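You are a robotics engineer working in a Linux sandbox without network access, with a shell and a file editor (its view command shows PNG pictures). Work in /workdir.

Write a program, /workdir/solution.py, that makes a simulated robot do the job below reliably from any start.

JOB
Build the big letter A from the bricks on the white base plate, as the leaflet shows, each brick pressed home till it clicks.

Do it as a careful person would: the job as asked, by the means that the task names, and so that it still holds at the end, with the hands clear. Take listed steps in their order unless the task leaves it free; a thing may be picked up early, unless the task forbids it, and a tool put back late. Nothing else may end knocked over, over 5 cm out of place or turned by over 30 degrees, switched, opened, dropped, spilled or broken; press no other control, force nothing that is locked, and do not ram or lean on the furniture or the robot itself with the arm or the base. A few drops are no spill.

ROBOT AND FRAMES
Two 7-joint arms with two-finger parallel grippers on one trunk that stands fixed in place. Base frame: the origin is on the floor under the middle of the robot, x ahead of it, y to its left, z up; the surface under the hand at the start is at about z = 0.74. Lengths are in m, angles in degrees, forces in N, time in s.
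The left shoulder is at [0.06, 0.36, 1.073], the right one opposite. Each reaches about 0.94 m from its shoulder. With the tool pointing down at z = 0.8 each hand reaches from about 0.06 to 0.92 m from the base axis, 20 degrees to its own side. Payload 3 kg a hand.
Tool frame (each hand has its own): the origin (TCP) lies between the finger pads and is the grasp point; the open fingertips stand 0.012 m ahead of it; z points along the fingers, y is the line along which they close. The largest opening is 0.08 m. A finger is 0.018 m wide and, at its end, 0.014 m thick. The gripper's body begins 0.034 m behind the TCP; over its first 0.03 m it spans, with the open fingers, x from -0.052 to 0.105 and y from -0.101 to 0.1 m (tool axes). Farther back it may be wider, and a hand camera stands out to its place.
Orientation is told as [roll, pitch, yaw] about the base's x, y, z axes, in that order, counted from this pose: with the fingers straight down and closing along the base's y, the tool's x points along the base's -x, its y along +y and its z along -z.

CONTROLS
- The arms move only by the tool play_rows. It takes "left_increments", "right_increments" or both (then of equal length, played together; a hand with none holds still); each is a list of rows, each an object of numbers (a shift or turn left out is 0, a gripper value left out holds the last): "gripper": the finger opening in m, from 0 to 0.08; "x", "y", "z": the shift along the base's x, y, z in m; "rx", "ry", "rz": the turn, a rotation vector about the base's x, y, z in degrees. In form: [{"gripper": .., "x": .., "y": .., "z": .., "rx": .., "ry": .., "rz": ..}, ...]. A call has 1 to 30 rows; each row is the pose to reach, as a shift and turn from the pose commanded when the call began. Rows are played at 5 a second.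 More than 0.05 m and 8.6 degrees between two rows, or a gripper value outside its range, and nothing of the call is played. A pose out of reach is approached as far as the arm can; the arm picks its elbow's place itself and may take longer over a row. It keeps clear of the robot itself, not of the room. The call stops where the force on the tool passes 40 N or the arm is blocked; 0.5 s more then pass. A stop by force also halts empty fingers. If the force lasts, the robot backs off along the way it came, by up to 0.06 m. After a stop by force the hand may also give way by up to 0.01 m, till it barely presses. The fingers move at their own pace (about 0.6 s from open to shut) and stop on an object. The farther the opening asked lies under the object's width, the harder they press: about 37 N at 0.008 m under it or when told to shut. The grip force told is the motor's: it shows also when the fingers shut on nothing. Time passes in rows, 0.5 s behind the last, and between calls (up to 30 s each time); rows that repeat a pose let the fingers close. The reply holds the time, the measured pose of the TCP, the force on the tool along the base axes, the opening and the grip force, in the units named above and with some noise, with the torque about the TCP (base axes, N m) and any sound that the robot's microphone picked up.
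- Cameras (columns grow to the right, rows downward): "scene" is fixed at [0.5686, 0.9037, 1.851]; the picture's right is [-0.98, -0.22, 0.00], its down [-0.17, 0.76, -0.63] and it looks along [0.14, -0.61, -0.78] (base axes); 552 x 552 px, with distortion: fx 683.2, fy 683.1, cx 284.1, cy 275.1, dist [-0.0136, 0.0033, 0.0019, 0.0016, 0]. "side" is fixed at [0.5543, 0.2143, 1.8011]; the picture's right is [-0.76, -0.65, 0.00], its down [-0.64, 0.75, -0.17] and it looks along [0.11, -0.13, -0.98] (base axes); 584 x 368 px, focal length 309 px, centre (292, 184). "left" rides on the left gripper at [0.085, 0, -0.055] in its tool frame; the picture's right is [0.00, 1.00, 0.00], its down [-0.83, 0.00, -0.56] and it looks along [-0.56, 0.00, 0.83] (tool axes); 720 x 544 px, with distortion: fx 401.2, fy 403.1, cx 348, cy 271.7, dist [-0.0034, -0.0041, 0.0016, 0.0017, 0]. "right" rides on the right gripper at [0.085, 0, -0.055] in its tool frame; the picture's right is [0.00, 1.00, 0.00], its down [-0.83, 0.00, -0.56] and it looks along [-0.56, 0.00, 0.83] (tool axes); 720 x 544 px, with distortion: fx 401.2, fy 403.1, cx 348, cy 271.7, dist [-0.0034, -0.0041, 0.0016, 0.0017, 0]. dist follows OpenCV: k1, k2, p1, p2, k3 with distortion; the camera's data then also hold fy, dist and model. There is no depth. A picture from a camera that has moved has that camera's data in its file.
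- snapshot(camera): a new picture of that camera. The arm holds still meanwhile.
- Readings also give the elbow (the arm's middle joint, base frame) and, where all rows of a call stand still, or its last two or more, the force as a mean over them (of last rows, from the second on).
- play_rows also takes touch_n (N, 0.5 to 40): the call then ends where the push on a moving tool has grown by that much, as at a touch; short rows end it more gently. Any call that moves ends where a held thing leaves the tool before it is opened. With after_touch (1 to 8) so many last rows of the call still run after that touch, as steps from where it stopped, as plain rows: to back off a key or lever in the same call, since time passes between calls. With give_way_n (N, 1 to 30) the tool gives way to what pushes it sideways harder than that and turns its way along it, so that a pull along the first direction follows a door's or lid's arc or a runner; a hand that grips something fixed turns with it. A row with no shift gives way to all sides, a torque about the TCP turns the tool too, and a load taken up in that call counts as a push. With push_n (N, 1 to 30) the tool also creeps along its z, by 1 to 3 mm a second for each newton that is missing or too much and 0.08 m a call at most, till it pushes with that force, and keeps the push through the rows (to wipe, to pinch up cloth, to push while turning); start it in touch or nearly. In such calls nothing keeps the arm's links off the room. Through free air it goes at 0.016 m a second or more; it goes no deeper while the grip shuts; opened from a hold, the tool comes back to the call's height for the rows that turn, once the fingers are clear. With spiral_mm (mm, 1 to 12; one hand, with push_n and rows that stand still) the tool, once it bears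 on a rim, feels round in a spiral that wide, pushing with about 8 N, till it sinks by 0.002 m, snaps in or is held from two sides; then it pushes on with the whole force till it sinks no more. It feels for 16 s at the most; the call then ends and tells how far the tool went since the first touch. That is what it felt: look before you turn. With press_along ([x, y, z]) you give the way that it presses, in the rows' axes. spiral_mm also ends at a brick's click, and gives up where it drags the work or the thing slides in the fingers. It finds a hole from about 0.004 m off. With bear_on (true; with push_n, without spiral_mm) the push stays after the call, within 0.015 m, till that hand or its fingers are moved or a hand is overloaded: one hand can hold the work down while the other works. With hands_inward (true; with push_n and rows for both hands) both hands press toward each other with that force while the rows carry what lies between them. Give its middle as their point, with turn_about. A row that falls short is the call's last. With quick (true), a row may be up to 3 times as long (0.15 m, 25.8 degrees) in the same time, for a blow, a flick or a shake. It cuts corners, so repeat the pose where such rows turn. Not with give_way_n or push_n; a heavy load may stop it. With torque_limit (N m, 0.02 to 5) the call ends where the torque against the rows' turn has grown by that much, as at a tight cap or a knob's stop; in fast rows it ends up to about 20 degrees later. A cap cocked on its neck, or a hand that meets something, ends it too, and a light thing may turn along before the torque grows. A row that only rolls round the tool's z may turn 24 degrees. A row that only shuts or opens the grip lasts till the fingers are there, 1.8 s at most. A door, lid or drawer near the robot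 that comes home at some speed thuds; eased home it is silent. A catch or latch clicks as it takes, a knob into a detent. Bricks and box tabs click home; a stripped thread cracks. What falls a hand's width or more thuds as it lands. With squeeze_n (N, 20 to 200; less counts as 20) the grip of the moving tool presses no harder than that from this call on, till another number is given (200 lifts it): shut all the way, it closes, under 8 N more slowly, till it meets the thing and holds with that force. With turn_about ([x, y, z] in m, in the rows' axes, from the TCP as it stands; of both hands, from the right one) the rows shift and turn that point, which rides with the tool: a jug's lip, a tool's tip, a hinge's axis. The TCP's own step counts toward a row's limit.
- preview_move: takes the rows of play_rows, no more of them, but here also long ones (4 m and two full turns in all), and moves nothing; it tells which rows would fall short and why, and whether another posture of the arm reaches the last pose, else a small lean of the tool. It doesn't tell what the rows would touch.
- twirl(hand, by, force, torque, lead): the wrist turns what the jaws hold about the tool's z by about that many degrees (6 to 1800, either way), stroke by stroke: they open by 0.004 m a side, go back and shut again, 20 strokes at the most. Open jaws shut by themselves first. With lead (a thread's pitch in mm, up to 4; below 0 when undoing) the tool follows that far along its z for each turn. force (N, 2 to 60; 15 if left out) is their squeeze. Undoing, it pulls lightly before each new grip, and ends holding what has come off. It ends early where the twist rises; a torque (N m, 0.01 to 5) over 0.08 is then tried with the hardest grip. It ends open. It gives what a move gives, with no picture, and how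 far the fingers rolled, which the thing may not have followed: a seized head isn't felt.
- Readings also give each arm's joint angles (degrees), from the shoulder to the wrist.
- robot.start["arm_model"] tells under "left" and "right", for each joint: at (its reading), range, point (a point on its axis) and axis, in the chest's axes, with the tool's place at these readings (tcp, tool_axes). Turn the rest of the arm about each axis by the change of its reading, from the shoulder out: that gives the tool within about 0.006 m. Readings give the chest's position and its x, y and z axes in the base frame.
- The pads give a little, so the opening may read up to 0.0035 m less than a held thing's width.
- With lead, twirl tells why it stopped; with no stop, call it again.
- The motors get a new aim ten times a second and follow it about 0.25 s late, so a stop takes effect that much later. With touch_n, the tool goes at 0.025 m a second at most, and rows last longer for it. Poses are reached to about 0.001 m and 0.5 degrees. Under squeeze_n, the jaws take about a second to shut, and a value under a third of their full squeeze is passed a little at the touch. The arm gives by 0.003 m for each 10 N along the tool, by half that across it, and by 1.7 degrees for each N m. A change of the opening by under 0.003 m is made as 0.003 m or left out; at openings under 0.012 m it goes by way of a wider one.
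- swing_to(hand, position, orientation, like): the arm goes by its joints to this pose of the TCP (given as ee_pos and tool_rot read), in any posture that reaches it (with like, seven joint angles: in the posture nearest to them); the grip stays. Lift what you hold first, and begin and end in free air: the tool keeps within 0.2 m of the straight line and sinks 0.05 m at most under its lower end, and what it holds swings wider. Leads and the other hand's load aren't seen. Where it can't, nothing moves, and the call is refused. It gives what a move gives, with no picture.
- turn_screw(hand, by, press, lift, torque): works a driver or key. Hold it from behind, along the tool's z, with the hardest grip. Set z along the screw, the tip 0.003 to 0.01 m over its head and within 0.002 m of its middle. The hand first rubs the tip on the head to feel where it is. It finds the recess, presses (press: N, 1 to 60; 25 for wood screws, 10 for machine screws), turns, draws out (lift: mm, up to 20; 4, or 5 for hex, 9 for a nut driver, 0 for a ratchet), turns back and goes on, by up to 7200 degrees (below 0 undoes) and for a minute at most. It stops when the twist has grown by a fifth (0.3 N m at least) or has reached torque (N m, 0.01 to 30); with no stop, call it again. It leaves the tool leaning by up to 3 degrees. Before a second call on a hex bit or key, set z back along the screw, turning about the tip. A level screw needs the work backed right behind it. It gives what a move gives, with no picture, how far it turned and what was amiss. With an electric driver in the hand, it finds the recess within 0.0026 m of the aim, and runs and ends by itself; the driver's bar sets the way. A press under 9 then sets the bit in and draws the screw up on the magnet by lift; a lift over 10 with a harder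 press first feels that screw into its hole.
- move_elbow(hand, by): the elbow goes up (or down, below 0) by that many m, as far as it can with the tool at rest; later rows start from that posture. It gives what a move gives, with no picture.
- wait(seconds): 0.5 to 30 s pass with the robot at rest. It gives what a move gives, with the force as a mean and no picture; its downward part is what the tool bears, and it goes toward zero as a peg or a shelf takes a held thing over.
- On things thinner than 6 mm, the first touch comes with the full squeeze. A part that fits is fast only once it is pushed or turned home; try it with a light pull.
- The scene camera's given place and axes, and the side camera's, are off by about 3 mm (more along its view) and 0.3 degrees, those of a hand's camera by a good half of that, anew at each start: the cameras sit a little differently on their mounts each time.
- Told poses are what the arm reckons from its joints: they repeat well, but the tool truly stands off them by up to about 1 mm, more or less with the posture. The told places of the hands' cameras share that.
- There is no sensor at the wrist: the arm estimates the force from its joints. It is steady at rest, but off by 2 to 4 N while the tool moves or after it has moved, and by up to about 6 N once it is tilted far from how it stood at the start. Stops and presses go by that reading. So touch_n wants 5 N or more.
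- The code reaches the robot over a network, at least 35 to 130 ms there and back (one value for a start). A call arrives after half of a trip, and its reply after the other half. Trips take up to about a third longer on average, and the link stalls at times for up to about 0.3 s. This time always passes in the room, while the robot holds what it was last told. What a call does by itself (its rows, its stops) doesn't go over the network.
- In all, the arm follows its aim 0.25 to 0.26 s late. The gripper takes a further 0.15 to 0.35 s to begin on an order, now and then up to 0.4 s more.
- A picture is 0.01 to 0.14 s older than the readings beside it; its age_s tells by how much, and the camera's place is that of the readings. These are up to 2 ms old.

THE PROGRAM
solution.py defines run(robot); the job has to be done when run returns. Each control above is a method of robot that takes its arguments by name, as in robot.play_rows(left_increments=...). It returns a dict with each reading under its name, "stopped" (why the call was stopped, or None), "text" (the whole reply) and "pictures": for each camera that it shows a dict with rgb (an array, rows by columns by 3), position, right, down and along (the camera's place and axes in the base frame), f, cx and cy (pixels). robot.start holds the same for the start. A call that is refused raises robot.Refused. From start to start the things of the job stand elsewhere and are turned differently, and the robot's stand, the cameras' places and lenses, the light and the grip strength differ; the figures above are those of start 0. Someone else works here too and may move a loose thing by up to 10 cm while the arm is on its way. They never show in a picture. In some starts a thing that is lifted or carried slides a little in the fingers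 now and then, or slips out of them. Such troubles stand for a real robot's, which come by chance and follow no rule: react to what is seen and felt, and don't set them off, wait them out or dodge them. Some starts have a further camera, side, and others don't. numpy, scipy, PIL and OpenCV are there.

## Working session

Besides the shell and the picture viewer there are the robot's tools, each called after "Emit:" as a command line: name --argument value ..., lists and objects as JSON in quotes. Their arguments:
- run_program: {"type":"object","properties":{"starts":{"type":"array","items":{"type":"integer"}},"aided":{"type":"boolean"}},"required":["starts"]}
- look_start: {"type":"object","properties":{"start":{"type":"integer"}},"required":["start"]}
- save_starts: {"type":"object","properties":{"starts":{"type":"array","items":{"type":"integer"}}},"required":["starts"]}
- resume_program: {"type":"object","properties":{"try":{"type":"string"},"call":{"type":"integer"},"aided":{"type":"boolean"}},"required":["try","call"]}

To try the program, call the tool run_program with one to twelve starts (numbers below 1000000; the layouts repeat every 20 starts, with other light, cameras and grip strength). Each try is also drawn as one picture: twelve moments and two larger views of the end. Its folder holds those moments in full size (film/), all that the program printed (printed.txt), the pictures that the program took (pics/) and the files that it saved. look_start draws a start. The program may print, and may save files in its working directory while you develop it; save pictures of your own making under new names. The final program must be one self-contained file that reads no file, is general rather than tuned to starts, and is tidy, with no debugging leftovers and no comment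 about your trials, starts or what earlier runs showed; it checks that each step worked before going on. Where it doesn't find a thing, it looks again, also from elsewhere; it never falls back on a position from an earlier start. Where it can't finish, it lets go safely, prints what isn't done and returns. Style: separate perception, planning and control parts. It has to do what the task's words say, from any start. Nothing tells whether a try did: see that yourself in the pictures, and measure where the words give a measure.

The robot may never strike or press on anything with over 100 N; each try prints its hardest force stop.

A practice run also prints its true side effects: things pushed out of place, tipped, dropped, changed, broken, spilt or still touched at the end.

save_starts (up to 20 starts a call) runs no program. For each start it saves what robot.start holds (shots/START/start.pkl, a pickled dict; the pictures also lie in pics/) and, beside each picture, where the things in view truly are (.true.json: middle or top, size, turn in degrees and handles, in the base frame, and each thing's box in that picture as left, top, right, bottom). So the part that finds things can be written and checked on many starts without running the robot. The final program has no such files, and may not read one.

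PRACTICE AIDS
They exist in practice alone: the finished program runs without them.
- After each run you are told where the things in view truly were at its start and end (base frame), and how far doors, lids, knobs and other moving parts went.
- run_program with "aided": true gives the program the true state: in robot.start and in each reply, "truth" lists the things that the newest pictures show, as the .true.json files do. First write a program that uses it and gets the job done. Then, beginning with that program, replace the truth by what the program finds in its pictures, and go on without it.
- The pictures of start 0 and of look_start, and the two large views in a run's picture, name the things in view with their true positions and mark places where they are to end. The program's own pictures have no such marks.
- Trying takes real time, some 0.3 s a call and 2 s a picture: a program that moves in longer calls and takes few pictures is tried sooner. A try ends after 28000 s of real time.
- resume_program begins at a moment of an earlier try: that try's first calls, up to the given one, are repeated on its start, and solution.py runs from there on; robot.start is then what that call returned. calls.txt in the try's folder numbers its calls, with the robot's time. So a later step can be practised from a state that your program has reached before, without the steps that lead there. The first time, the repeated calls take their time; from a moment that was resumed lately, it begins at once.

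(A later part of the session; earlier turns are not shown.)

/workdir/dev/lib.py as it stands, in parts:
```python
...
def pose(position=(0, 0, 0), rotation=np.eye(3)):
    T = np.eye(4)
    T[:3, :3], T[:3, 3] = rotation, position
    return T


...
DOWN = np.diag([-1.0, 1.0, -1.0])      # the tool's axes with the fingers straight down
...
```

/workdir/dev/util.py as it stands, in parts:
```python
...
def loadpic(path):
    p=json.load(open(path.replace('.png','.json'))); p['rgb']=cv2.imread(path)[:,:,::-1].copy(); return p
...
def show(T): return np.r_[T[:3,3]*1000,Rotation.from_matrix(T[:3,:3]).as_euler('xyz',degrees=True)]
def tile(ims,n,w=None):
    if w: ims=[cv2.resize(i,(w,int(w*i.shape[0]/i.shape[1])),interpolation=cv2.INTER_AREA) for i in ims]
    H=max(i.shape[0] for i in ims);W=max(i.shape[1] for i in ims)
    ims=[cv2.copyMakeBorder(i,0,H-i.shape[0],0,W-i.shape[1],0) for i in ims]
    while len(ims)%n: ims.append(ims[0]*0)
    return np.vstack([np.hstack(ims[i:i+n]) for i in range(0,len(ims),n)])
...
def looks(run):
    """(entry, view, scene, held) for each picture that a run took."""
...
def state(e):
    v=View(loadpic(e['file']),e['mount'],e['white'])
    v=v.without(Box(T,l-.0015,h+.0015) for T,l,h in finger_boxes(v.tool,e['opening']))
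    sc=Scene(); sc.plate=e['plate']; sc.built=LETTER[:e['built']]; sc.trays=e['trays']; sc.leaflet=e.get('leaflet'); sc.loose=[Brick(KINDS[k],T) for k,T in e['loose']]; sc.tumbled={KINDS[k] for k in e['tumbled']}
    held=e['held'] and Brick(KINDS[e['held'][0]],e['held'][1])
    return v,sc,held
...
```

```bash
cd /workdir && cat dev/src/40_plan.py
```

```text
# ============================================================ planning

ARM_LENGTH = 0.708                      # from shoulder to wrist, with the elbow still a little bent
WRIST_BEHIND, WRIST_ASIDE = 0.207, 0.088
MOST_ROLL, MOST_TILT = 150, 56          # of the tool: from its last joint's middle, and from straight down
MOST_ACROSS = 0.27                      # how far a hand goes into the other one's half of the table
MOST_DESCENT = 0.016                    # in one row
LOOK_HEIGHT = 0.08                      # how far before a brick the hand stops for a look
FARTHEST_END = 0.076                    # of a held brick along the tool's x, for the camera to see past it
LAST_DROP = 0.0026                      # how much of its way down a brick can go without the fingers
GRIP_HEIGHT = 0.018                     # of the TCP over an upright brick's underside

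Grasp = namedtuple("Grasp", "hold width cost")      # hold: the tool's pose in the brick's frame


class Plan(namedtuple("Plan", "cost arm brick grasp pick opening goal final")):
    """How to take a brick to a goal pose. pick: the tool's pose as it takes it; final: the goal is in the letter."""

    def resembles(self, other, shift, angle):
        return (self.arm is other.arm and distance(self.pick, other.pick) < shift
                and angle_between(self.pick, other.pick) < angle)


class Solids:
    """A set of boxes, packed for telling distances."""

    def __init__(self, boxes):
        self.middles = np.array([apply(T, (low + high) / 2) for T, low, high in boxes]).reshape(-1, 3)
        self.halves = np.array([(high - low) / 2 for _, low, high in boxes]).reshape(-1, 3)
        self.axes = np.array([T[:3, :3].T for T, _, _ in boxes]).reshape(-1, 3, 3)
        self.corners = np.array([corners_of(box) for box in boxes]).reshape(-1, 3)
        self.radii = np.linalg.norm(self.halves, axis=1)

    def gaps(self, others, T=np.eye(4), most=0.03):
        """How far each box, moved by T, is from the others (by separating axes); below 0 where they overlap."""
        between = others.middles - apply(T, self.middles)[:, None]
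        i, j = np.nonzero(np.linalg.norm(between, axis=-1) - self.radii[:, None] - others.radii < most)
        own, theirs = self.axes[i] @ T[:3, :3].T, others.axes[j]
        crossed = np.cross(own[:, :, None], theirs[:, None]).reshape(-1, 9, 3)
        axes = np.concatenate([own, theirs, unit(crossed + 1e-9 * Z)], 1)
        extents = sum(np.sum(np.abs(axes @ sides.transpose(0, 2, 1)) * halves[:, None], -1)
                      for sides, halves in ((own, self.halves[i]), (theirs, others.halves[j])))
        gaps = np.full(len(self.radii), most)
        np.minimum.at(gaps, i, (np.abs(np.sum(axes * between[i, j][:, None], -1)) - extents).max(1))
        return gaps


def gap(box, others):
    return Solids([box]).gaps(Solids(others))[0]


@functools.cache
def hand(opening):
    return Solids(hand_boxes(np.eye(4), opening))


def strain(arm, tools):
    """A cost for each of an array of tool poses: 0 where the arm is at ease, infinite where it can't get there."""
    z = tools[:, :3, 2]
    back = arm.shoulder - (tools[:, :3, 3] - WRIST_BEHIND * z)
    aside = unit(back - np.sum(back * z, 1, keepdims=True) * z)
    stretch = np.linalg.norm(back - WRIST_ASIDE * aside, axis=1)
    roll = np.degrees(np.arctan2(np.sum(aside * tools[:, :3, 1], 1), np.sum(aside * tools[:, :3, 0], 1)))
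    roll = np.abs(wrap(roll - arm.middle_roll))
    tilt = np.degrees(np.arccos(np.clip(-z[:, 2], -1, 1)))
    across = -arm.outward * tools[:, 1, 3]
    cost = (np.maximum(stretch - 0.675, 0) / 0.01 + np.maximum(roll - 100, 0) / 30 + tilt / 12
            + np.maximum(across - 0.08, 0) / 0.04)
    possible = (stretch < ARM_LENGTH) & (roll < MOST_ROLL) & (tilt < MOST_TILT) & (across < MOST_ACROSS)
    return np.where(possible, cost, np.inf)


@functools.cache
def grasps_of(shape, for_building):
    """The ways to hold a brick between two opposite faces. For building it is held high, from above,
    near its middle, and with an end in the camera's view."""
    a, b, _ = shape.high
    middle = -0.005 * shape.sloped
    along = [middle, -0.002] if shape.sloped else [0, -0.004, 0.004, -0.008, 0.008, -0.013, 0.013]
    across, heights = [0, -0.005, 0.005], [GRIP_HEIGHT]
    angles = [0, -10, 10, -20, 20, -28, 28]
    if not for_building:
        along = [middle, -0.010, 0.002] if shape.sloped else [0, -0.008, 0.008, 0.008 - a, a - 0.008]
        heights, angles = [GRIP_HEIGHT, 0.0115, 0.0055], [base + step for base in range(0, 360, 90)
                                                           for step in (0, -18, 18, -36, 36, 45)]
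    faces = [(np.eye(3), 2 * b, grid(along, [0], heights))]
    if shape is SHORT or (shape.sloped and not for_building):
        faces.append((turn(Z, 90), 2 * a, grid([0], across, [0.0138, 0.009, 0.004] if shape.sloped else heights)))
    if not for_building:
        thickness, along = BRICK_H + STUD_H, [-0.008, -0.002] if shape.sloped else along
        faces.append((turn(X, 90), thickness, grid(along, across, [thickness / 2])))
    grasps = []
    for rank, (axes, width, points) in enumerate(faces):
        for point, angle, half in itertools.product(points, angles, SHORT.turns):
            hold = pose(point, axes @ turn(Y, angle) @ DOWN) @ half
            if for_building:    # the fingertips stay as high as straight ones, over the studs below
                hold = shifted(hold, (GRIP_HEIGHT - FINGERTIP - apply(hold, hand(width).corners[:16])[:, 2].min()) * Z)
                if apply(inverse(hold), shape.hull)[:, 0].max() > FARTHEST_END:
                    continue
            off_middle = 0 if for_building else min(np.hypot(point[0] - middle, point[1]), 0.02)
            if hand(width).gaps(Solids([shape.box(np.eye(4))]), hold)[4:].min() > 0.003:
                grasps.append(Grasp(hold, width, 1.5 * rank + off_middle / 0.008))
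    return grasps


def opening_for(tool, width, obstacles, extras):
    """The widest of the openings (so much more than the width) at which the hand is clear, or None."""
    def clear(opening):
        gaps = hand(opening).gaps(obstacles, tool, 0.005)
        return gaps[:2].min() > 0.0005 and gaps[2:].min() > 0.003

    return next((width + extra for extra in extras if clear(width + extra)), None) if clear(width) else None


def grasp_costs(arms, brick, grasps, lift=0.0):
    """For each arm and grasp, the cost of holding a brick as it lies; infinite if the hand would meet the floor,
    even when lifted by so much."""
    tools = brick.pose @ np.array([grasp.hold for grasp in grasps])
    lowest = (tools[:, 2, :3] @ hand(0.05).corners.T).min(1) + tools[:, 2, 3] + lift
    return np.where(lowest > min(brick.foot, TABLE_Z + 0.006) + 0.001, [strain(arm, tools) for arm in arms], np.inf)


def transfers(arms, brick, goals, obstacles, press_point=None, limit=400):
    """The plans that take a brick to one of the goal poses in one grasp, the best first.
    A brick that is to be built in is best held over the middle of the studs that it goes on: the press point."""
    if not goals:
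        return
    final = press_point is not None
    grasps = grasps_of(brick.shape, final)
    picks = brick.pose @ np.array([grasp.hold for grasp in grasps])
    effort = [np.linalg.norm((picks - arm.pose)[:, :3] * (0.3, 0.3, 0.3, 5), axis=(1, 2)) for arm in arms]
    taking = grasp_costs(arms, brick, grasps) + effort + [grasp.cost for grasp in grasps]
    totals = taking + np.array([grasp_costs(arms, Brick(brick.kind, goal), grasps, LAST_DROP) for goal in goals])
    if final:
        grips = np.array([apply(goal, [grasp.hold[:3, 3] for grasp in grasps]) for goal in goals])
        totals += np.linalg.norm((grips - press_point)[:, None, :, :2], axis=-1) / 0.006
    openings, waiting = {}, []
    for flat in np.argsort(totals, axis=None)[:np.isfinite(totals).sum()]:
        g, a, i = np.unravel_index(flat, totals.shape)
        while waiting and waiting[0].cost <= totals[g, a, i]:
            yield waiting.pop(0)
        if i not in openings:
            openings[i] = opening_for(picks[i], grasps[i].width, obstacles, (0.024, 0.016, 0.010, 0.006))
        limit -= bool(openings[i])
        if limit < 0:
            break
        if openings[i] and opening_for(goals[g] @ grasps[i].hold, grasps[i].width, obstacles, [0.012]):
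            tight = max(0.016 - (openings[i] - grasps[i].width), 0) / 0.003
            plan = Plan(totals[g, a, i] + tight, arms[a], brick, grasps[i], picks[i], openings[i], goals[g], final)
            bisect.insort(waiting, plan, key=lambda one: one.cost)
    yield from waiting


def lying_poses(shape, base, point, obstacles):
    """The poses, all round, in which a shape lies on that face at a point with room about it."""
    body = Solids([shape.box(np.eye(4))])
    poses = (shape.resting(turn(Z, yaw) @ swing(base, -Z), point) for yaw in range(0, 360, 20))
    return [T for T in poses if body.gaps(obstacles, T)[0] > 0.008]


def free_spots(scene, obstacles, near, count=12):
    """Points in the trays and on the table between them that have the most room about them."""
    corners = np.vstack([corners_of(box) for tray in scene.trays for box in rim_boxes(tray)]
                        + [corners_of(PLATE.box(scene.plate))])
    outline = ConvexHull(corners[:, :2])
    points = raster(outline.min_bound, outline.max_bound, 0.015, TABLE_Z).reshape(-1, 3)
    points = points[np.max(points[:, :2] @ outline.equations[:, :2].T + outline.equations[:, 2], 1) < -0.035]
    room = Solids([Box(pose(point), np.zeros(3), 0.03 * Z) for point in points]).gaps(obstacles, most=0.08)
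    spots = []
    for point in points[np.argsort(0.04 * np.linalg.norm(points - near, axis=1) - room)]:
        if len(spots) < count and all(np.linalg.norm(point - other) > 0.04 for other in spots):
            spots.append(np.r_[point[:2], scene.floor_at(point)])
    return spots


def lowest_face(brick):
    return min([-Z, Z, Y, -Y, X, -X], key=lambda face: brick.pose[2, :3] @ face)


def leavings(arm, goals, obstacles):
    """Those of the goal poses at which an arm can leave its brick as it holds it, the easiest first."""
    tools = np.array(goals).reshape(-1, 4, 4) @ inverse(arm.held.pose)
    costs = strain(arm, tools) + [angle_between(tool, arm.pose) / 1000 for tool in tools]
    for i in np.argsort(costs)[:np.isfinite(costs).sum()]:
        tool = shifted(tools[i], LAST_DROP * Z)
        lowest = apply(tool, hand(WIDE_OPEN).corners)[:, 2].min()
        clear = hand(arm.opening + 0.012).gaps(obstacles, tool, 0.005).min() > -0.0003
        if clear and lowest > min(Brick(arm.held.kind, goals[i]).foot, TABLE_Z + TRAY_FLOOR):
            yield goals[i]


def ways_to_put_down(arm, scene):
    """Poses at which the held brick can be left for now: upright if that is possible, at last as it is held."""
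    obstacles, brick = Solids(scene.obstacles()), arm.held.carried(arm.pose)
    spots = free_spots(scene, obstacles, brick.middle)
    for base, spot in itertools.product((-Z, lowest_face(brick)), spots):
        yield from itertools.islice(leavings(arm, lying_poses(brick.shape, base, spot, obstacles), obstacles), 2)
    yield from (brick.shape.resting(brick.pose[:3, :3], spot) for spot in spots)


class Planner:
    """Finds what to do next for one place in the letter."""

    def __init__(self, arms, scene, slot):
        self.arms, self.scene, self.kind, self.goal = arms, scene, slot.kind, slot.carried(scene.plate)
        self.press_point = apply(self.goal.pose, np.vstack(supports(slot)).mean(0))

    def building(self, brick, obstacles):
        goals = [self.goal.pose @ half for half in brick.shape.turns]
        return transfers(self.arms, brick, goals, obstacles, self.press_point)

    def righting_in_place(self, brick, obstacles):
        poses = lying_poses(brick.shape, -Z, np.r_[brick.middle[:2], brick.foot], obstacles)
        return transfers(self.arms, brick, poses, obstacles)

    def laying(self, brick, base, obstacles, onward=None):
        """The plans that lay a brick on that face at a free spot from which `onward` has a plan."""
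        for spot in free_spots(self.scene, obstacles, brick.middle):
            poses = lying_poses(brick.shape, base, spot, obstacles)
            if any(transfers(self.arms, brick, poses, obstacles)):
                poses = [T for T in poses if onward is None or any(onward(Brick(brick.kind, T), obstacles))]
                yield from itertools.islice(transfers(self.arms, brick, poses, obstacles), 2)

    def plans(self):
        """The most direct ways first: build a brick in; lay it upright where it can be built in from;
        turn it part of the way; move a neighbour out of its way."""
        scene = self.scene
        on_plate = [brick for brick in scene.loose if scene.on_model(brick)]
        bricks = [brick for brick in scene.loose if brick.kind == self.kind]
        bricks = {brick: Solids(scene.obstacles(brick)) for brick in [b for b in bricks if b in on_plate] or bricks}
        yield from heapq.merge(*(self.building(*entry) for entry in bricks.items()
                                 if gap(self.goal.box, [other.box for other in on_plate if other is not entry[0]]) > 0),
                               key=lambda plan: plan.cost)
        for brick, obstacles in bricks.items():
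            yield from self.laying(brick, -Z, obstacles, self.building)
        for brick, obstacles in bricks.items():
            toe = unit(X - 0.8 * Z) if brick.shape.sloped else X    # a sloped brick tips upright from there
            for base in (Y, -Y, -X, toe) if tilt_of(brick.pose) > 30 else ():
                yield from self.laying(brick, base, obstacles, self.righting_in_place)
        near = [other for other in scene.loose if other not in bricks
                and (other in on_plate or gap(other.box, [brick.box for brick in bricks]) < 0.025)]
        for brick in near + list(bricks):
            yield from self.laying(brick, lowest_face(brick), Solids(scene.obstacles(brick)))


def straightened(tool):
    """A tool's pose with the fingers turned straight down."""
    return pose(tool[:3, 3], swing(tool[:3, 2], -Z) @ tool[:3, :3])


def poking(arm, point):
    """The tool's pose at which the shut fingertips rest on a point: turned as it is, or leaning out if it is far."""
    outwards = turn(Z, heading(point - arm.shoulder))
    tools = []
    for R in [straightened(arm.aim)[:3, :3]] + [outwards @ turn(Y, -lean) @ DOWN for lean in range(0, 29, 4)]:
        tips = hand(0.0).corners[:16] @ R.T
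        tools.append(pose(point - tips[tips[:, 2] < tips[:, 2].min() + 0.002].mean(0), R))
    return tools[np.argmin(strain(arm, np.array(tools)) + np.linspace(0, 0.1, len(tools)))]


def glide(arm, start, goal, step=0.045):
    """Tool poses on the straight way from one to another, turning the way that the arm's last joint allows."""
    def yaw_of(T):
        easy = heading(T[:3, 3] - arm.shoulder) + arm.middle_roll
        return easy + wrap(heading(-straightened(T)[:, 0]) - easy)

    first, last = yaw_of(start), yaw_of(goal)
    lean = np.degrees(np.arccos(np.clip(start[:3, 2] @ goal[:3, 2], -1, 1)))
    count = 1 + int(max(distance(start, goal) / step, (start[2, 3] - goal[2, 3]) / MOST_DESCENT,
                        np.hypot(1.3 * lean, 1.2 * (last - first)) / 8.0))
    return [pose((1 - f) * start[:3, 3] + f * goal[:3, 3],
                 swing(-Z, unit((1 - f) * start[:3, 2] + f * goal[:3, 2])) @ turn(Z, first + f * (last - first)) @ DOWN)
            for f in np.arange(1, count + 1) / count]


def route(arm, start, goal, obstacles, held=None):
    """Waypoints from one tool pose to another: up, across with the hand and its load clear of all, and down."""
    points = np.vstack([hand(WIDE_OPEN).corners] + ([held.hull] if held else []))
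    filled = np.vstack([TABLE_Z * Z] + [points_in(box, 0.035) for box in obstacles])
    tall, height = filled[filled[:, 2] > TABLE_Z + 0.03], 0.0
    for T in [start] + glide(arm, start, goal, 0.02):
        placed = apply(T, points)
        below = placed[:, 2] - T[2, 3]
        radii = np.linalg.norm(placed[:, :2] - T[:2, 3], axis=1)
        near = np.linalg.norm(tall[:, None, :2] - T[:2, 3], axis=-1) < radii + 0.03
        height = max(height, TABLE_Z + 0.03 - below.min(), np.max((tall[:, 2:] - below)[near], initial=0))
    height += 0.012
    up, over = (shifted(T, max(height - T[2, 3], 0) * Z) for T in (start, goal))
    return [T for T, end in ((up, start), (over, goal)) if distance(T, end) > 0.002] + [goal]


def sighting(arm, pick, obstacles):
    """The pose from which the open hand looks at what it goes for: drawn back along the fingers,
    less tilted than the grasp if the camera would look too flatly, and raised till it is clear."""
    tools = np.array([blend(pick, straightened(pick), share) for share in (0, 0.35, 0.7, 1)])
    tools = tools @ pose((0.02, 0, -LOOK_HEIGHT))
    flat = unit((pick - tools @ CAMERA_MOUNT)[:, :3, 3])[:, 2] > -0.6
    tool = tools[np.argmax(np.isfinite(strain(arm, tools)) & ~flat)]
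    while hand(WIDE_OPEN).gaps(obstacles, tool).min() < 0.008:
        tool = shifted(tool, 0.01 * Z)
    return tool


def parking(arm):
    return pose((0.46, 0.64 * arm.outward, 1.05), turn(Z, 35 * arm.outward) @ DOWN)


def viewpoint(x, y, z=1.08, lean=20):
    return pose((x, y, z), turn(Y, lean) @ DOWN)
```

```bash
cd /workdir && ls runs/044_start134 && sed -n 310,345p runs/044_start134/calls.txt | cut -c1-260 && tail -40 runs/044_start134/notes.txt | cut -c1-220; cat dev/build.sh; cat dev/util.py | head -60
```

```text
calls.txt
film
film.png
looks.pkl
notes.txt
pics
printed.txt
solution.py
310 362.1 s play_rows
311 364.0 s play_rows
312 365.7 s play_rows
313 365.8 s preview_move
314 368.8 s play_rows
315 368.9 s snapshot
316 370.6 s play_rows
317 370.7 s snapshot
318 371.8 s play_rows
319 374.8 s play_rows
320 376.0 s play_rows
321 377.0 s play_rows
322 377.8 s play_rows
323 377.9 s snapshot
324 378.8 s play_rows
325 378.9 s snapshot
326 379.8 s play_rows
327 382.6 s play_rows
328 384.2 s play_rows
329 385.2 s play_rows
330 386.8 s play_rows
331 388.8 s play_rows
332 391.7 s play_rows
333 394.7 s play_rows
334 396.5 s play_rows
335 397.5 s play_rows
336 398.3 s play_rows
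337 403.9 s play_rows
338 404.0 s snapshot
339 409.2 s play_rows
340 409.3 s preview_move
341 413.1 s play_rows
342 413.2 s snapshot
343 414.9 s preview_move
344 415.9 s play_rows
345 416.0 s snapshot
[351]     view left [0.5  0.27 1.08] for ['confirm', 'work_on', 'persist'] missing []
[351]     find_build None None None
[351]     NEWEST NOT SHOWN
[354]     view right [ 0.5  -0.27  1.08] for ['confirm', 'work_on', 'persist'] missing []
[354]     find_build None None None
[354]     NEWEST NOT SHOWN
[354]     search blue 2x3 ['confirm', 'work_on']
[358]     view left [0.7  0.07 1.04] for ['survey', 'search', 'confirm'] missing ['blue2x3']
[358]     find_build None None None
[361]     view left [0.7  0.15 1.04] for ['survey', 'search', 'confirm'] missing ['blue2x3']
[361]     find_build None None None
[364]     view left [ 0.7  -0.01  1.04] for ['survey', 'search', 'confirm'] missing ['blue2x3']
[364]     find_build None None None
[367]     view left [0.5  0.27 1.08] for ['survey', 'search', 'confirm'] missing ['blue2x3']
[367]     find_build None None None
[370]     view right [ 0.5  -0.27  1.08] for ['survey', 'search', 'confirm'] missing ['blue2x3']
[370]     find_build None None None
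[373]     view left [0.62 0.2  1.08] for ['survey', 'search', 'confirm'] missing ['blue2x3']
[373]     find_build None None None
[377]     view right [ 0.62 -0.2   1.08] for ['survey', 'search', 'confirm'] missing ['blue2x3']
[377]     find_build None None None
[380]     view left [0.44 0.4  1.08] for ['survey', 'search', 'confirm'] missing ['blue2x3']
[380]     find_build None None None
[383]     view right [ 0.44 -0.4   1.08] for ['survey', 'search', 'confirm'] missing ['blue2x3']
[383]     find_build None None None
[387]     view left [0.5  0.   1.08] for ['survey', 'search', 'confirm'] missing ['blue2x3']
[387]     find_build None None None
[391]     view right [0.5  0.   1.08] for ['survey', 'search', 'confirm'] missing ['blue2x3']
[391]     find_build None None None
[395]     view left [0.66 0.38 1.08] for ['survey', 'search', 'confirm'] missing ['blue2x3']
[395]     find_build None None None
[398]     view right [ 0.66 -0.38  1.08] for ['survey', 'search', 'confirm'] missing ['blue2x3']
[398]     find_build None None None
[401]     view left [0.38 0.14 1.08] for ['survey', 'search', 'confirm'] missing ['blue2x3', 'orange2x3']
[401]     find_build None None None
[405]     view right [ 0.38 -0.14  1.08] for ['survey', 'search', 'confirm'] missing ['blue2x3', 'orange2x3']
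[405]     find_build None None None
[407]     left hand would fall short: row 15 (row 15: the arm is stretched; short by 0.015 m and 1.0 degrees; no clear posture reaches the last pose from here; it does with the too
[408]     right hand would fall short: row 15 (row 15: the arm is stretched; short by 0.017 m and 1.0 degrees; no clear posture reaches the last pose from here; it does with the to
[408]     found []
#!/bin/bash
# build.sh: the final file -> solution.py ; build.sh debug: with notes
cat /workdir/dev/src/[0-9]*.py > /workdir/dev/final.py
cat /workdir/dev/final.py /workdir/dev/debug.py > /workdir/dev/lib.py
cp /workdir/dev/$([ "$1" = debug ] && echo lib || echo final).py /workdir/solution.py
import sys,json,pickle,glob,os
sys.path.insert(0,'/workdir/dev')
from lib import *
np.set_printoptions(precision=2,suppress=True,linewidth=200)
def loadpic(path):
    p=json.load(open(path.replace('.png','.json'))); p['rgb']=cv2.imread(path)[:,:,::-1].copy(); return p
def shape_of(name):
    return PLATE if 'plate' in name else SLOPE if 'sloped' in name else SHORT if 'three' in name else MIDDLE if 'six' in name else LONG
def truth_pose(t):
    return flat_pose(t['centre'][0],t['centre'][1],t['foot_top_z'][0],t['yaw'])
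def draw(view,fits,f=2,crop=None):
    im=cv2.resize(np.clip(view.rgb[:,:,::-1],0,255).astype(np.uint8),None,fx=f,fy=f,interpolation=cv2.INTER_CUBIC)
    for fit in fits:
        uv=(view.project(apply(fit.pose,fit.edges.points))+0.5)*f-0.5
        for p,h in zip(uv,fit.hit): cv2.circle(im,tuple(np.round(p*16).astype(int)),16,(0,255,0) if h else (255,0,255),-1,cv2.LINE_AA,4)
    if crop: im=im[crop[1]*f:crop[3]*f,crop[0]*f:crop[2]*f]
    return im
def show(T): return np.r_[T[:3,3]*1000,Rotation.from_matrix(T[:3,:3]).as_euler('xyz',degrees=True)]
def tile(ims,n,w=None):
    if w: ims=[cv2.resize(i,(w,int(w*i.shape[0]/i.shape[1])),interpolation=cv2.INTER_AREA) for i in ims]
    H=max(i.shape[0] for i in ims);W=max(i.shape[1] for i in ims)
    ims=[cv2.copyMakeBorder(i,0,H-i.shape[0],0,W-i.shape[1],0) for i in ims]
    while len(ims)%n: ims.append(ims[0]*0)
    return np.vstack([np.hstack(ims[i:i+n]) for i in range(0,len(ims),n)])
def kind_of(name): return Kind(name.split()[0],shape_of(name))
def mkview(pic,w=0.08,cal=None):
    if cal is None:
        v=View(pic); o=mount_of(v); cal=(o if o is not None else CAMERA_MOUNT,white_of(v))
    v=View(pic,*cal); v.blockers=[Box(T,l-.002,h+.002) for T,l,h in finger_boxes(v.tool,w)]
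    return v
def drawb(view,bricks,f=1):
    im=cv2.resize(np.clip(view.rgb[:,:,::-1],0,255).astype(np.uint8),None,fx=f,fy=f,interpolation=cv2.INTER_CUBIC)
    for b in bricks:
        e=Assembly(b.shape).edges(view,b.pose)
        for p in (view.project(apply(b.pose,e.points))+0.5)*f-0.5: cv2.circle(im,tuple(np.round(p*16).astype(int)),12,(0,255,0),-1,cv2.LINE_AA,4)
    return im
def looks(run):
    """(entry, view, scene, held) for each picture that a run took."""
    L=pickle.load(open(f'/workdir/runs/{run}/looks.pkl','rb'))
    P=sorted((f for f in glob.glob(f'/workdir/runs/{run}/pics/*.png') if not os.path.basename(f).startswith('000_')),key=lambda f:int(os.path.basename(f).split('_')[0]))
    assert len(L)==len(P),(len(L),len(P))
    for i,(e,f) in enumerate(zip(L,P)):
        e['file']=f; e['i']=i
        later=[x for x in L[i:] if x['side']==e['side']]
        e['mount']=next((x['mount'] for x in later if x['mount'] is not None),CAMERA_MOUNT)
        e['white']=next((x['white'] for x in later if x['white'] is not None),np.ones(3))
    return L
def state(e):
    v=View(loadpic(e['file']),e['mount'],e['white'])
    v=v.without(Box(T,l-.0015,h+.0015) for T,l,h in finger_boxes(v.tool,e['opening']))
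    sc=Scene(); sc.plate=e['plate']; sc.built=LETTER[:e['built']]; sc.trays=e['trays']; sc.leaflet=e.get('leaflet'); sc.loose=[Brick(KINDS[k],T) for k,T in e['loose']]; sc.tumbled={KINDS[k] for k in e['tumbled']}
    held=e['held'] and Brick(KINDS[e['held'][0]],e['held'][1])
    return v,sc,held
def heldfit(v,held):
    h=fit_held(v,held) or held
    return h,refine(v,Assembly(h.shape),v.tool@h.pose,[.003]*3+[2]*3,(2,2))
```

```bash
cd /workdir && grep -E '^\[(30[0-9]|31[0-9]|32[0-9]|33[0-9]|34[0-3])\]' runs/044_start134/notes.txt | cut -c1-240; ls runs/044_start134/pics | grep png | awk -F_ '$1>=300 && $1<=346' | tr '\n' ' '; cat dev/debug.py | head -120; cat dev/mkresume.py
```

```text
[301]     view right [ 0.54 -0.23  1.04] for ['survey', 'search', 'close_in'] missing ['blue2x3']
[301]     find_build 0.99 516 [-0.2 -3.6  2.2]
[301]     found [(array([ 0.722, -0.285,  0.754]), array([0.  , 0.01, 1.  ])), (array([ 0.69 , -0.219,  0.754]), array([0.  , 0.01, 1.  ]))]
[301]     NOT THERE False blue 2x3 brick: left BUILD cost 7.3 open 0.056 hold [ 8.  0. 19.] from [ 0.592 -0.22   0.763] tilt 10 to [0.794 0.048 0.86 ] tilt 10
[309] blue 2x3 brick: right BUILD cost 6.8 open 0.064 hold [ 0.  0. 20.] from [ 0.723 -0.283  0.765] tilt 21 to [0.799 0.039 0.864] tilt 20
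[315]     follow 0.94 1435 [-0.2  3.2 -1.4]
[321]     set_on (0, 0) height 3.1 squeeze 25.3
[327]     CAUGHT
[334]     heard click in ['play', 'press', 'press_on_top']
[336]     top height -2.0
[338]     follow None None None
[338]     NEWEST NOT SHOWN
[342]     view left [0.7  0.07 1.04] for ['confirm', 'work_on', 'persist'] missing []
[342]     find_build None None None
[342]     NEWEST NOT SHOWN
327_left.png 331_left.png 334_left.png 340_right.png 344_right.png 

# ---- practice only: notes by wrapping
import os, sys, pickle
LOOKS, CALLS, LAST = [], [0], {}
ON_ROBOT = os.path.exists("solution.py") and not os.path.exists("dev")


def jot(*things, name="notes"):
    print(*things, file=open(name + ".txt", "a")) if ON_ROBOT else print(*things)


def note(*text):
    jot(f"[{CALLS[0]}]", *text)


def describe(plan):
    leave = plan.goal @ plan.grasp.hold
    lean = lambda T: np.degrees(np.arccos(min(-T[2, 2], 1)))
    return (f"{plan.brick.name}: {plan.arm.side} {'BUILD' if plan.final else 'LAY'} cost {plan.cost:.1f} open {plan.opening:.3f} hold {np.round(plan.grasp.hold[:3, 3] * 1000)} "
            f"from {np.round(plan.pick[:3, 3], 3)} tilt {lean(plan.pick):.0f} to {np.round(leave[:3, 3], 3)} tilt {lean(leave):.0f}" + ("" if plan.final else f" up {np.round(plan.goal[2, :3], 1)}"))


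def spy(owner, name, before=None, after=None):
    inner = owner[name] if isinstance(owner, dict) else getattr(owner, name)

    def outer(*a, **k):
        memo = before and before(*a, **k)
        result = inner(*a, **k)
        after and after(result, memo, *a, **k)
        return result
    owner.__setitem__(name, outer) if isinstance(owner, dict) else setattr(owner, name, outer)


def callers():
    f, names = sys._getframe(1), []
    while f:
        names.append(f.f_code.co_name)
        f = f.f_back
    return [n for n in names if n not in ("outer", "<lambda>", "<genexpr>")]


def remember(result, memo, arm):
    scene = BUILDER.scene
    LOOKS.append(dict(side=arm.side, by=callers()[1], mount=arm.mount, white=arm.white, opening=arm.opening, call=CALLS[0],
                      held=arm.held and (KINDS.index(arm.held.kind), arm.held.pose), plate=scene.plate, built=len(scene.built), trays=scene.trays, leaflet=scene.leaflet,
                      loose=[(KINDS.index(b.kind), b.pose) for b in scene.loose], tumbled=[KINDS.index(k) for k in scene.tumbled]))
    pickle.dump(LOOKS, open("looks.pkl", "wb"))
    if callers()[1] == "views":
        note(f"    view {arm.side} {np.round(arm.pose[:3, 3], 2)} for {callers()[2:5]} missing {[k.colour + k.shape.name for k in scene.missing()]}")


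def after_call(reply, memo, arm, control, **k):
    if reply.get("heard"): note(f"    heard {reply['heard']} in {callers()[1:4]}")
    if control == "preview_move" and "short" in reply["text"]: note("    " + reply["text"][:170].replace("\n", " "))
    if reply.get("stopped") and ("touch_n" not in k or "limit" in reply["stopped"]): note("    STOP", callers()[1:4], reply["stopped"][:100])
    if control == "swing_to": note("    swung from", arm.joints)


def after_play(result, memo, arm, poses, *a, **k):
    by = callers()[1]
    if by == "press":
        jot("    %-8s" % callers()[2][:8], np.round((arm.pose - LAST["touch"])[:3, 3] * 1000, 1), arm.force, "stop" * bool(arm.stopped))
    if by == "move" and distance(arm.pose, arm.aim) > 0.003:
        note(f"    short {distance(arm.pose, arm.aim) * 1000:.1f} {angle_between(arm.pose, arm.aim):.1f} {arm.side} {arm.joints} {callers()[2:5]}")


def after_held(result, old, b, arm, view):
    slid = np.linalg.norm(old.hull - arm.held.hull, axis=1).max()
    if slid > 0.0015:
        note(f"    SLID {slid * 1000:.1f} {np.round(1000 * (arm.held.middle - old.middle), 1)} {np.round(rotvec(arm.held.pose[:3, :3] @ old.pose[:3, :3].T), 1)}")


def plate_note(tag):
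    return lambda fit, old, sc, *a: note(f"    {tag} {fit and round(fit.share(), 2)} {fit and fit.hit.sum()} {fit and old is not None and np.round((fit.pose - old)[:3, 3] * 1000, 1)}")


def install():
    spy(Arm, "look", after=remember)
    spy(Arm, "call", after=after_call)
    spy(Arm, "play", after=after_play)
    spy(Arm, "press", before=lambda arm, touch, *a: LAST.update(touch=touch))
    spy(Builder, "pick", before=lambda b, plan: note(describe(plan)))
    spy(Builder, "measure_held", before=lambda b, arm, view: arm.held, after=after_held)
    spy(Builder, "set_on", after=lambda h, m, b, arm, slot, probe: note(f"    set_on {probe} height {h * 1000:.1f} squeeze {arm.squeeze}"))
    spy(Builder, "press_on_top", after=lambda h, *a: note(f"    top height {h * 1000:.1f}"))
    spy(Builder, "is_caught", after=lambda r, *a: note("    CAUGHT" if r else "    MISSED/FREE"))
    spy(Builder, "close_in", after=lambda r, m, b, plan, first: r or note("    NOT THERE", first, describe(plan)))
    spy(Builder, "search", before=lambda b, kind, *a: note("    search", kind.colour, kind.shape.name, callers()[:2]),
        after=lambda r, m, b, kind, *a: note("    found", [(np.round(x.middle, 3), np.round(x.pose[2, :3], 2)) for x in b.scene.loose if x.kind == kind]))
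    spy(Scene, "find_build", before=lambda sc, v: sc.plate, after=plate_note("find_build"))
    spy(Scene, "follow_build", before=lambda sc, v: sc.plate, after=plate_note("follow"))
    spy(Scene, "shows_newest", after=lambda r, *a: r or note("    NEWEST NOT SHOWN"))
    spy(globals(), "find_leaflet", after=lambda r, *a: note("    leaflet", r is not None and np.round((r @ inverse(LEAFLET_STAND))[:2, 3], 3)))
    Setback.__init__ = lambda self, text: (Exception.__init__(self, text), note("SETBACK", text))[0]


class Counted:
    def __init__(self, robot):
        self.robot = robot

    def __getattr__(self, name):
        if name in ("play_rows", "snapshot", "preview_move", "swing_to", "wait", "move_elbow"):
            CALLS[0] += 1
        return getattr(self.robot, name)


if ON_ROBOT:
    install()


def run(robot):
    global BUILDER
    BUILDER = Builder(Counted(robot))
    BUILDER.build()
"""mkresume.py RUN CALL [script]: solution.py = lib + the program's state at the picture of that call + script (default: carry on)."""
from util import *
import base64
run,call=sys.argv[1],int(sys.argv[2])
L=looks(run); e=[x for x in L if x['call']<=call][-1]
cal={s:next(((x['mount'],x['white']) for x in L[::-1] if x['side']==s),(None,None)) for s in('left','right')}
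blob=base64.b64encode(pickle.dumps((e,cal))).decode()
script=open(sys.argv[3]).read() if len(sys.argv)>3 else "def carry_on(robot, b, arm, slot):\n    b.build()\n"
open('/workdir/solution.py','w').write(open('/workdir/dev/lib.py').read()+f'''

def run(robot):
    global BUILDER
    import pickle, base64
    e, cal = pickle.loads(base64.b64decode("{blob}"))
    CALLS[0] = {call}
    if "arm_model" not in robot.start:
        robot.start["arm_model"] = {pickle.load(open('/workdir/shots/0/start.pkl','rb'))['arm_model']!r}
    BUILDER = b = Builder(Counted(robot))
    sc = b.scene
    sc.plate, sc.built, sc.trays, sc.leaflet = e["plate"], LETTER[:e["built"]], e["trays"], e.get("leaflet")
    sc.loose, sc.tumbled = [Brick(KINDS[k], T) for k, T in e["loose"]], {{KINDS[k] for k in e["tumbled"]}}
    for arm in b.arms:
        arm.mount, arm.white = cal[arm.side]
    arm = b.arms[e["side"] == "right"]
    arm.held = e["held"] and Brick(KINDS[e["held"][0]], e["held"][1])
    carry_on(b.arms[0].robot, b, arm, LETTER[min(e["built"], 15)])

'''+script)
print(e['call'],e['by'],e['built'])
```

```bash
cd /workdir && cat dev/src/10_geo.py
```

```text
# ============================================================ geometry and models

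PITCH, BRICK_H, PLATE_H = 0.016, 0.0192, 0.0064
STUD_H, STUD_R, HOLE_R, TUBE_R = 0.0042, 0.0047, 0.0028, 0.0048
SEAM = 0.0002          # by which a body's side stands back from the stud grid
SLOPE_TOE = 0.0068     # height of a sloped brick's low end
SLOPE_CREST = -0.0004  # where along its length it begins to fall
TABLE_Z = 0.74
X, Y, Z = np.eye(3)


def pose(position=(0, 0, 0), rotation=np.eye(3)):
    T = np.eye(4)
    T[:3, :3], T[:3, 3] = rotation, position
    return T


def turn(axis, angle):
    return Rotation.from_rotvec(np.asarray(axis, float) * angle, degrees=True).as_matrix()


def flat_pose(x, y, z, yaw):
    return pose((x, y, z), turn(Z, yaw))


def shifted(T, shift):
    return pose(T[:3, 3] + shift, T[:3, :3])


def nudged(T, change, pivot):
    """T shifted and turned (degrees) about a point of its own, in the base's axes."""
    R = turn(change[3:], 1.0)
    point = apply(T, pivot)
    return pose(point + change[:3] + R @ (T[:3, 3] - point), R @ T[:3, :3])


def blend(A, B, share):
    """The pose that lies that share of the way from A to B."""
    return nudged(A, share * change_between(A, B), np.zeros(3))


def change_between(A, B):
    return np.r_[B[:3, 3] - A[:3, 3], rotvec(B[:3, :3] @ A[:3, :3].T)]


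def inverse(T):
    return pose(-T[:3, :3].T @ T[:3, 3], T[:3, :3].T)


def apply(T, points):
    return np.asarray(points, float) @ T[:3, :3].T + T[:3, 3]


def rotvec(R):
    return Rotation.from_matrix(R).as_rotvec(degrees=True)


def distance(A, B):
    return np.linalg.norm(A[:3, 3] - B[:3, 3])


def angle_between(A, B):
    return np.degrees(np.arccos(np.clip((np.trace(A[:3, :3].T @ B[:3, :3]) - 1) / 2, -1, 1)))


def heading(v):
    return np.degrees(np.arctan2(v[1], v[0]))


def wrap(angle):
    return (angle + 180) % 360 - 180


def unit(v):
    return v / np.linalg.norm(v, axis=-1, keepdims=True)


def tilt_of(T):
    return np.degrees(np.arccos(np.clip(T[2, 2], -1, 1)))


def swing(a, b):
    """The shortest turn that takes the direction a to the direction b."""
    return Rotation.align_vectors([b], [a])[0].as_matrix()


def grid(*axes):
    return np.array(list(itertools.product(*axes)), float)


def raster(low, high, cell, z):
    """Points at height z as rows (along y) and columns (along x)."""
    xs, ys = np.meshgrid(np.arange(low[0], high[0], cell), np.arange(low[1], high[1], cell))
    return np.stack([xs, ys, np.full_like(xs, z)], -1)


Box = namedtuple("Box", "pose low high")


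def corners_of(box):
    return apply(box.pose, grid(*zip(box.low, box.high)))


def points_in(box, spacing):
    """A lattice that fills a box out to its corners."""
    return apply(box.pose, grid(*(np.linspace(a, b, 2 + int((b - a) / spacing)) for a, b in zip(box.low, box.high))))


OUTLINE, CREASE, HOLE = range(3)    # kinds of edges; a HOLE has its darker side on the left


class Shape:
    """A brick or the plate: a prism with studs. Its origin is the middle of its underside,
    x runs along its length; a sloped brick has its studs at -x and falls towards +x."""

    def __init__(self, name, columns, rows, height, sloped=False):
        a, b = columns * PITCH / 2 - SEAM, rows * PITCH / 2 - SEAM
        self.name, self.sloped = name, sloped
        self.low, self.high = np.array([-a, -b, 0.0]), np.array([a, b, height])
        self.centre = (self.low + self.high) / 2
        top = [(a, SLOPE_TOE), (SLOPE_CREST, height)] if sloped else [(a, height)]
        profile = np.array([(-a, 0.0), (a, 0.0), *top, (-a, height)])
        xs, ys = ((np.arange(n) - (n - 1) / 2) * PITCH for n in (columns, rows))
        self.studs = grid(xs[:1] if sloped else xs, ys, [height + STUD_H])
        self.tubes = grid(xs[1:] - PITCH / 2, [0], [0])
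        self.blocks = [(self.low, np.array([x, b, z])) for x, z in np.linspace(top[0], top[-1], 5 if sloped else 1)]
        self.inside = np.vstack([grid(*map(np.arange, low + 0.002, high, [0.004] * 3)) for low, high in self.blocks])
        self.edges = []     # two ends, and the normals of the two faces that meet there
        sides = unit(np.roll(profile, -1, 0) - profile)
        normals = np.c_[sides[:, 1], 0 * sides[:, 0], -sides[:, 0]]
        for i, (x, z) in enumerate(profile):
            x2, z2 = profile[(i + 1) % len(profile)]
            self.edges.append(np.array([(x, -b, z), (x, b, z), normals[i - 1], normals[i]]))
            self.edges += [np.array([(x, s * b, z), (x2, s * b, z2), normals[i], s * Y]) for s in (-1, 1)]
        ring = np.array([turn(Z, angle) @ X for angle in range(0, 360, 45)])
        points = np.vstack([[(x, y, z) for x, z in profile for y in (-b, b)],
                            (self.studs[:, None] + STUD_R * ring).reshape(-1, 3)])
        self.hull = points[ConvexHull(points).vertices]
        self.bases = [-Z, Y, -Y, -X, normals[2]] if sloped else [-Z, Z, Y, X]   # the faces it can lie on
        self.turns = [np.eye(4)] if sloped else [np.eye(4), flat_pose(0, 0, 0, 180)]   # these leave it the same

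    def box(self, T):
        return Box(T, self.low, self.high + STUD_H * Z)

    def resting(self, rotation, point):
        """The pose with that rotation, its middle above the point and its lowest corner level with it."""
        middle, lowest = rotation @ self.centre, (self.hull @ rotation[2]).min()
        return pose(point - np.array([middle[0], middle[1], lowest]), rotation)


PLATE = Shape("base plate", 14, 6, PLATE_H)
SHORT, MIDDLE, LONG = (Shape(f"2x{n}", n, 2, BRICK_H) for n in (3, 6, 10))
SLOPE = Shape("sloped 2x2", 2, 2, BRICK_H, sloped=True)

TRAY = np.array([0.139, 0.134, 0.015])     # half its length, half its width, and the height of its rim
TRAY_WALL, TRAY_FLOOR = 0.007, 0.005
LEAFLET = np.array([0.1485, 0.21, 0.0])    # half its height and half its width
LEAFLET_STAND = pose(rotation=turn(Y, -60)) @ pose(LEAFLET[0] * X)     # its middle, from that of its lower edge


def rim_boxes(tray):
    a, b, _ = TRAY
    return [Box(tray @ half, np.array(low), TRAY) for half in SHORT.turns
            for low in ((a - TRAY_WALL, -b, 0), (-a, b - TRAY_WALL, 0))]


Kind = namedtuple("Kind", "colour shape")


class Brick:
    """A brick of some kind with its pose."""

    def __init__(self, kind, T):
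        self.kind, self.shape, self.pose = kind, kind.shape, T
        self.name = f"{kind.colour} {kind.shape.name} brick"
        self.box, self.middle, self.hull = self.shape.box(T), apply(T, self.shape.centre), apply(T, self.shape.hull)
        self.foot, self.top = self.hull[:, 2].min(), self.hull[:, 2].max()

    def carried(self, T):
        return Brick(self.kind, T @ self.pose)


# The leaflet's layers from the plate up: colour, shape, and the bricks' middles in studs from the plate's middle.
LAYERS = [("blue", SHORT, (-4.5, 4.5)), ("orange", SHORT, (-4.5, 4.5)), ("red", SHORT, (-3.5, 3.5)),
          ("green", SHORT, (-3.5, 3.5)), ("yellow", LONG, (0,)), ("blue", SHORT, (-2.5, 2.5)),
          ("orange", SHORT, (-2.5, 2.5)), ("pink", MIDDLE, (0,)), ("pink", SLOPE, (-1, 1))]
LETTER = [Brick(Kind(colour, shape), flat_pose(x * PITCH, 0, PLATE_H + level * BRICK_H, 180 * (x < 0)))
          for level, (colour, shape, xs) in enumerate(LAYERS) for x in xs]
KINDS = list(dict.fromkeys(brick.kind for brick in LETTER))


def supports(slot):
    """The studs that enter a brick of the letter, in its own frame: one array for each thing it stands on."""
    groups = [apply(inverse(slot.pose), studs)
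              for studs in [PLATE.studs] + [apply(brick.pose, brick.shape.studs) for brick in LETTER]]
    groups = [studs[np.all((studs > slot.shape.low) & (studs < slot.shape.high), 1)] for studs in groups]
    return [studs for studs in groups if len(studs)]


DOWN = np.diag([-1.0, 1.0, -1.0])      # the tool's axes with the fingers straight down
CAMERA_MOUNT = pose((0.085, 0, -0.055), turn(Z, 90) @ turn(X, -34.2))
FINGERTIP, WIDE_OPEN = 0.0124, 0.08


def finger_boxes(tool, opening):
    """The two fingertips and the two shanks."""
    h = opening / 2
    return [Box(tool @ side, np.array(low), np.array(high))
            for low, high in (((-0.009, h, -0.012), (0.009, h + 0.0145, FINGERTIP)),
                              ((-0.011, h + 0.004, -0.036), (0.011, h + 0.027, -0.012)))
            for side in SHORT.turns]


def under_fingertips(tool, opening):
    """Boxes for what the outer parts of the fingertips would rest on."""
    return [Box(tool @ side, np.array((-0.009, opening / 2 + 0.011, FINGERTIP)),
                np.array((0.009, opening / 2 + 0.02, FINGERTIP + 0.02))) for side in SHORT.turns]


def hand_boxes(tool, opening):
    """The fingers, the gripper's body, the box on its back, the camera and the wrist."""
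    return finger_boxes(tool, opening) + [Box(tool, np.array(low), np.array(high)) for low, high in (
        ((-0.028, -0.101, -0.11), (0.028, 0.101, -0.034)), ((-0.052, -0.035, -0.10), (0, 0.035, -0.0455)),
        ((0, -0.03, -0.10), (0.105, 0.03, -0.056)), ((-0.05, -0.05, -0.26), (0.05, 0.05, -0.11)))]
```

```bash
cd /workdir/dev && export OMP_NUM_THREADS=1 OPENBLAS_NUM_THREADS=1 && bash build.sh && cat > t60.py <<'E'
from util import *
L=looks('044_start134')
ims=[]
for e in L:
    if 313<=e['call']<=343:
        p=loadpic(e['file']); v,sc,h=state(e)
        print(e['call'],e['by'],e['side'],os.path.basename(e['file']),e['opening'],show(v.tool@np.linalg.inv(pose(rotation=DOWN))))
        ims.append(cv2.imread(e['file']))
cv2.imwrite('/tmp/a.png',tile(ims,3,520))
E
python t60.py; grep -n -B3 -A12 '^\[321\]' ../runs/044_start134/notes.txt | cut -c1-160
```

```text
315 hover right 355_right.png 0.047 [798.16  40.1  903.18  -0.   -20.34  51.47]
317 set_on right 357_right.png 0.047 [799.61  42.31 869.9    0.39 -20.65  51.27]
323 is_caught right 363_right.png 0.047 [799.94  41.77 871.45  -0.05 -20.79  51.07]
325 is_caught right 365_right.png 0.047 [797.54  44.13 871.59  -0.05 -20.87  51.  ]
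338 confirm right 379_right.png 0.0 [802.47  42.8  898.35   0.29 -28.74  28.42]
342 views left 384_left.png 0.0799 [ 699.63   67.54 1040.44   -0.02   10.11   -0.11]
115-    set_on   [0.2 0.1 0.2] [-0.7 -0.1 17.3] 
116-    set_on   [ 0.2  0.1 -0.2] [-2.2 -0.6 19.8] 
117-    set_on   [ 0.1  0.  -0.2] [-0.2  1.3  0.4] 
118:[321]     set_on (0, 0) height 3.1 squeeze 25.3
119-[327]     CAUGHT
120-    press_on [-0.3  0.6 -2.2] [-3.4 -1.8 18.3] 
121-[334]     heard click in ['play', 'press', 'press_on_top']
122-    press_on [ 0.4  0.4 -3.9] [-1.5 -2.1 25.2] 
123-    press_on [ 0.3  0.4 -3.9] [-1.2  0.1  2.9] 
124-[336]     top height -2.0
125-[338]     follow None None None
126-[338]     NEWEST NOT SHOWN
127-[342]     view left [0.7  0.07 1.04] for ['confirm', 'work_on', 'persist'] missing []
128-[342]     find_build None None None
129-[342]     NEWEST NOT SHOWN
130-[345]     view left [0.7  0.15 1.04] for ['confirm', 'work_on', 'persist'] missing []
```

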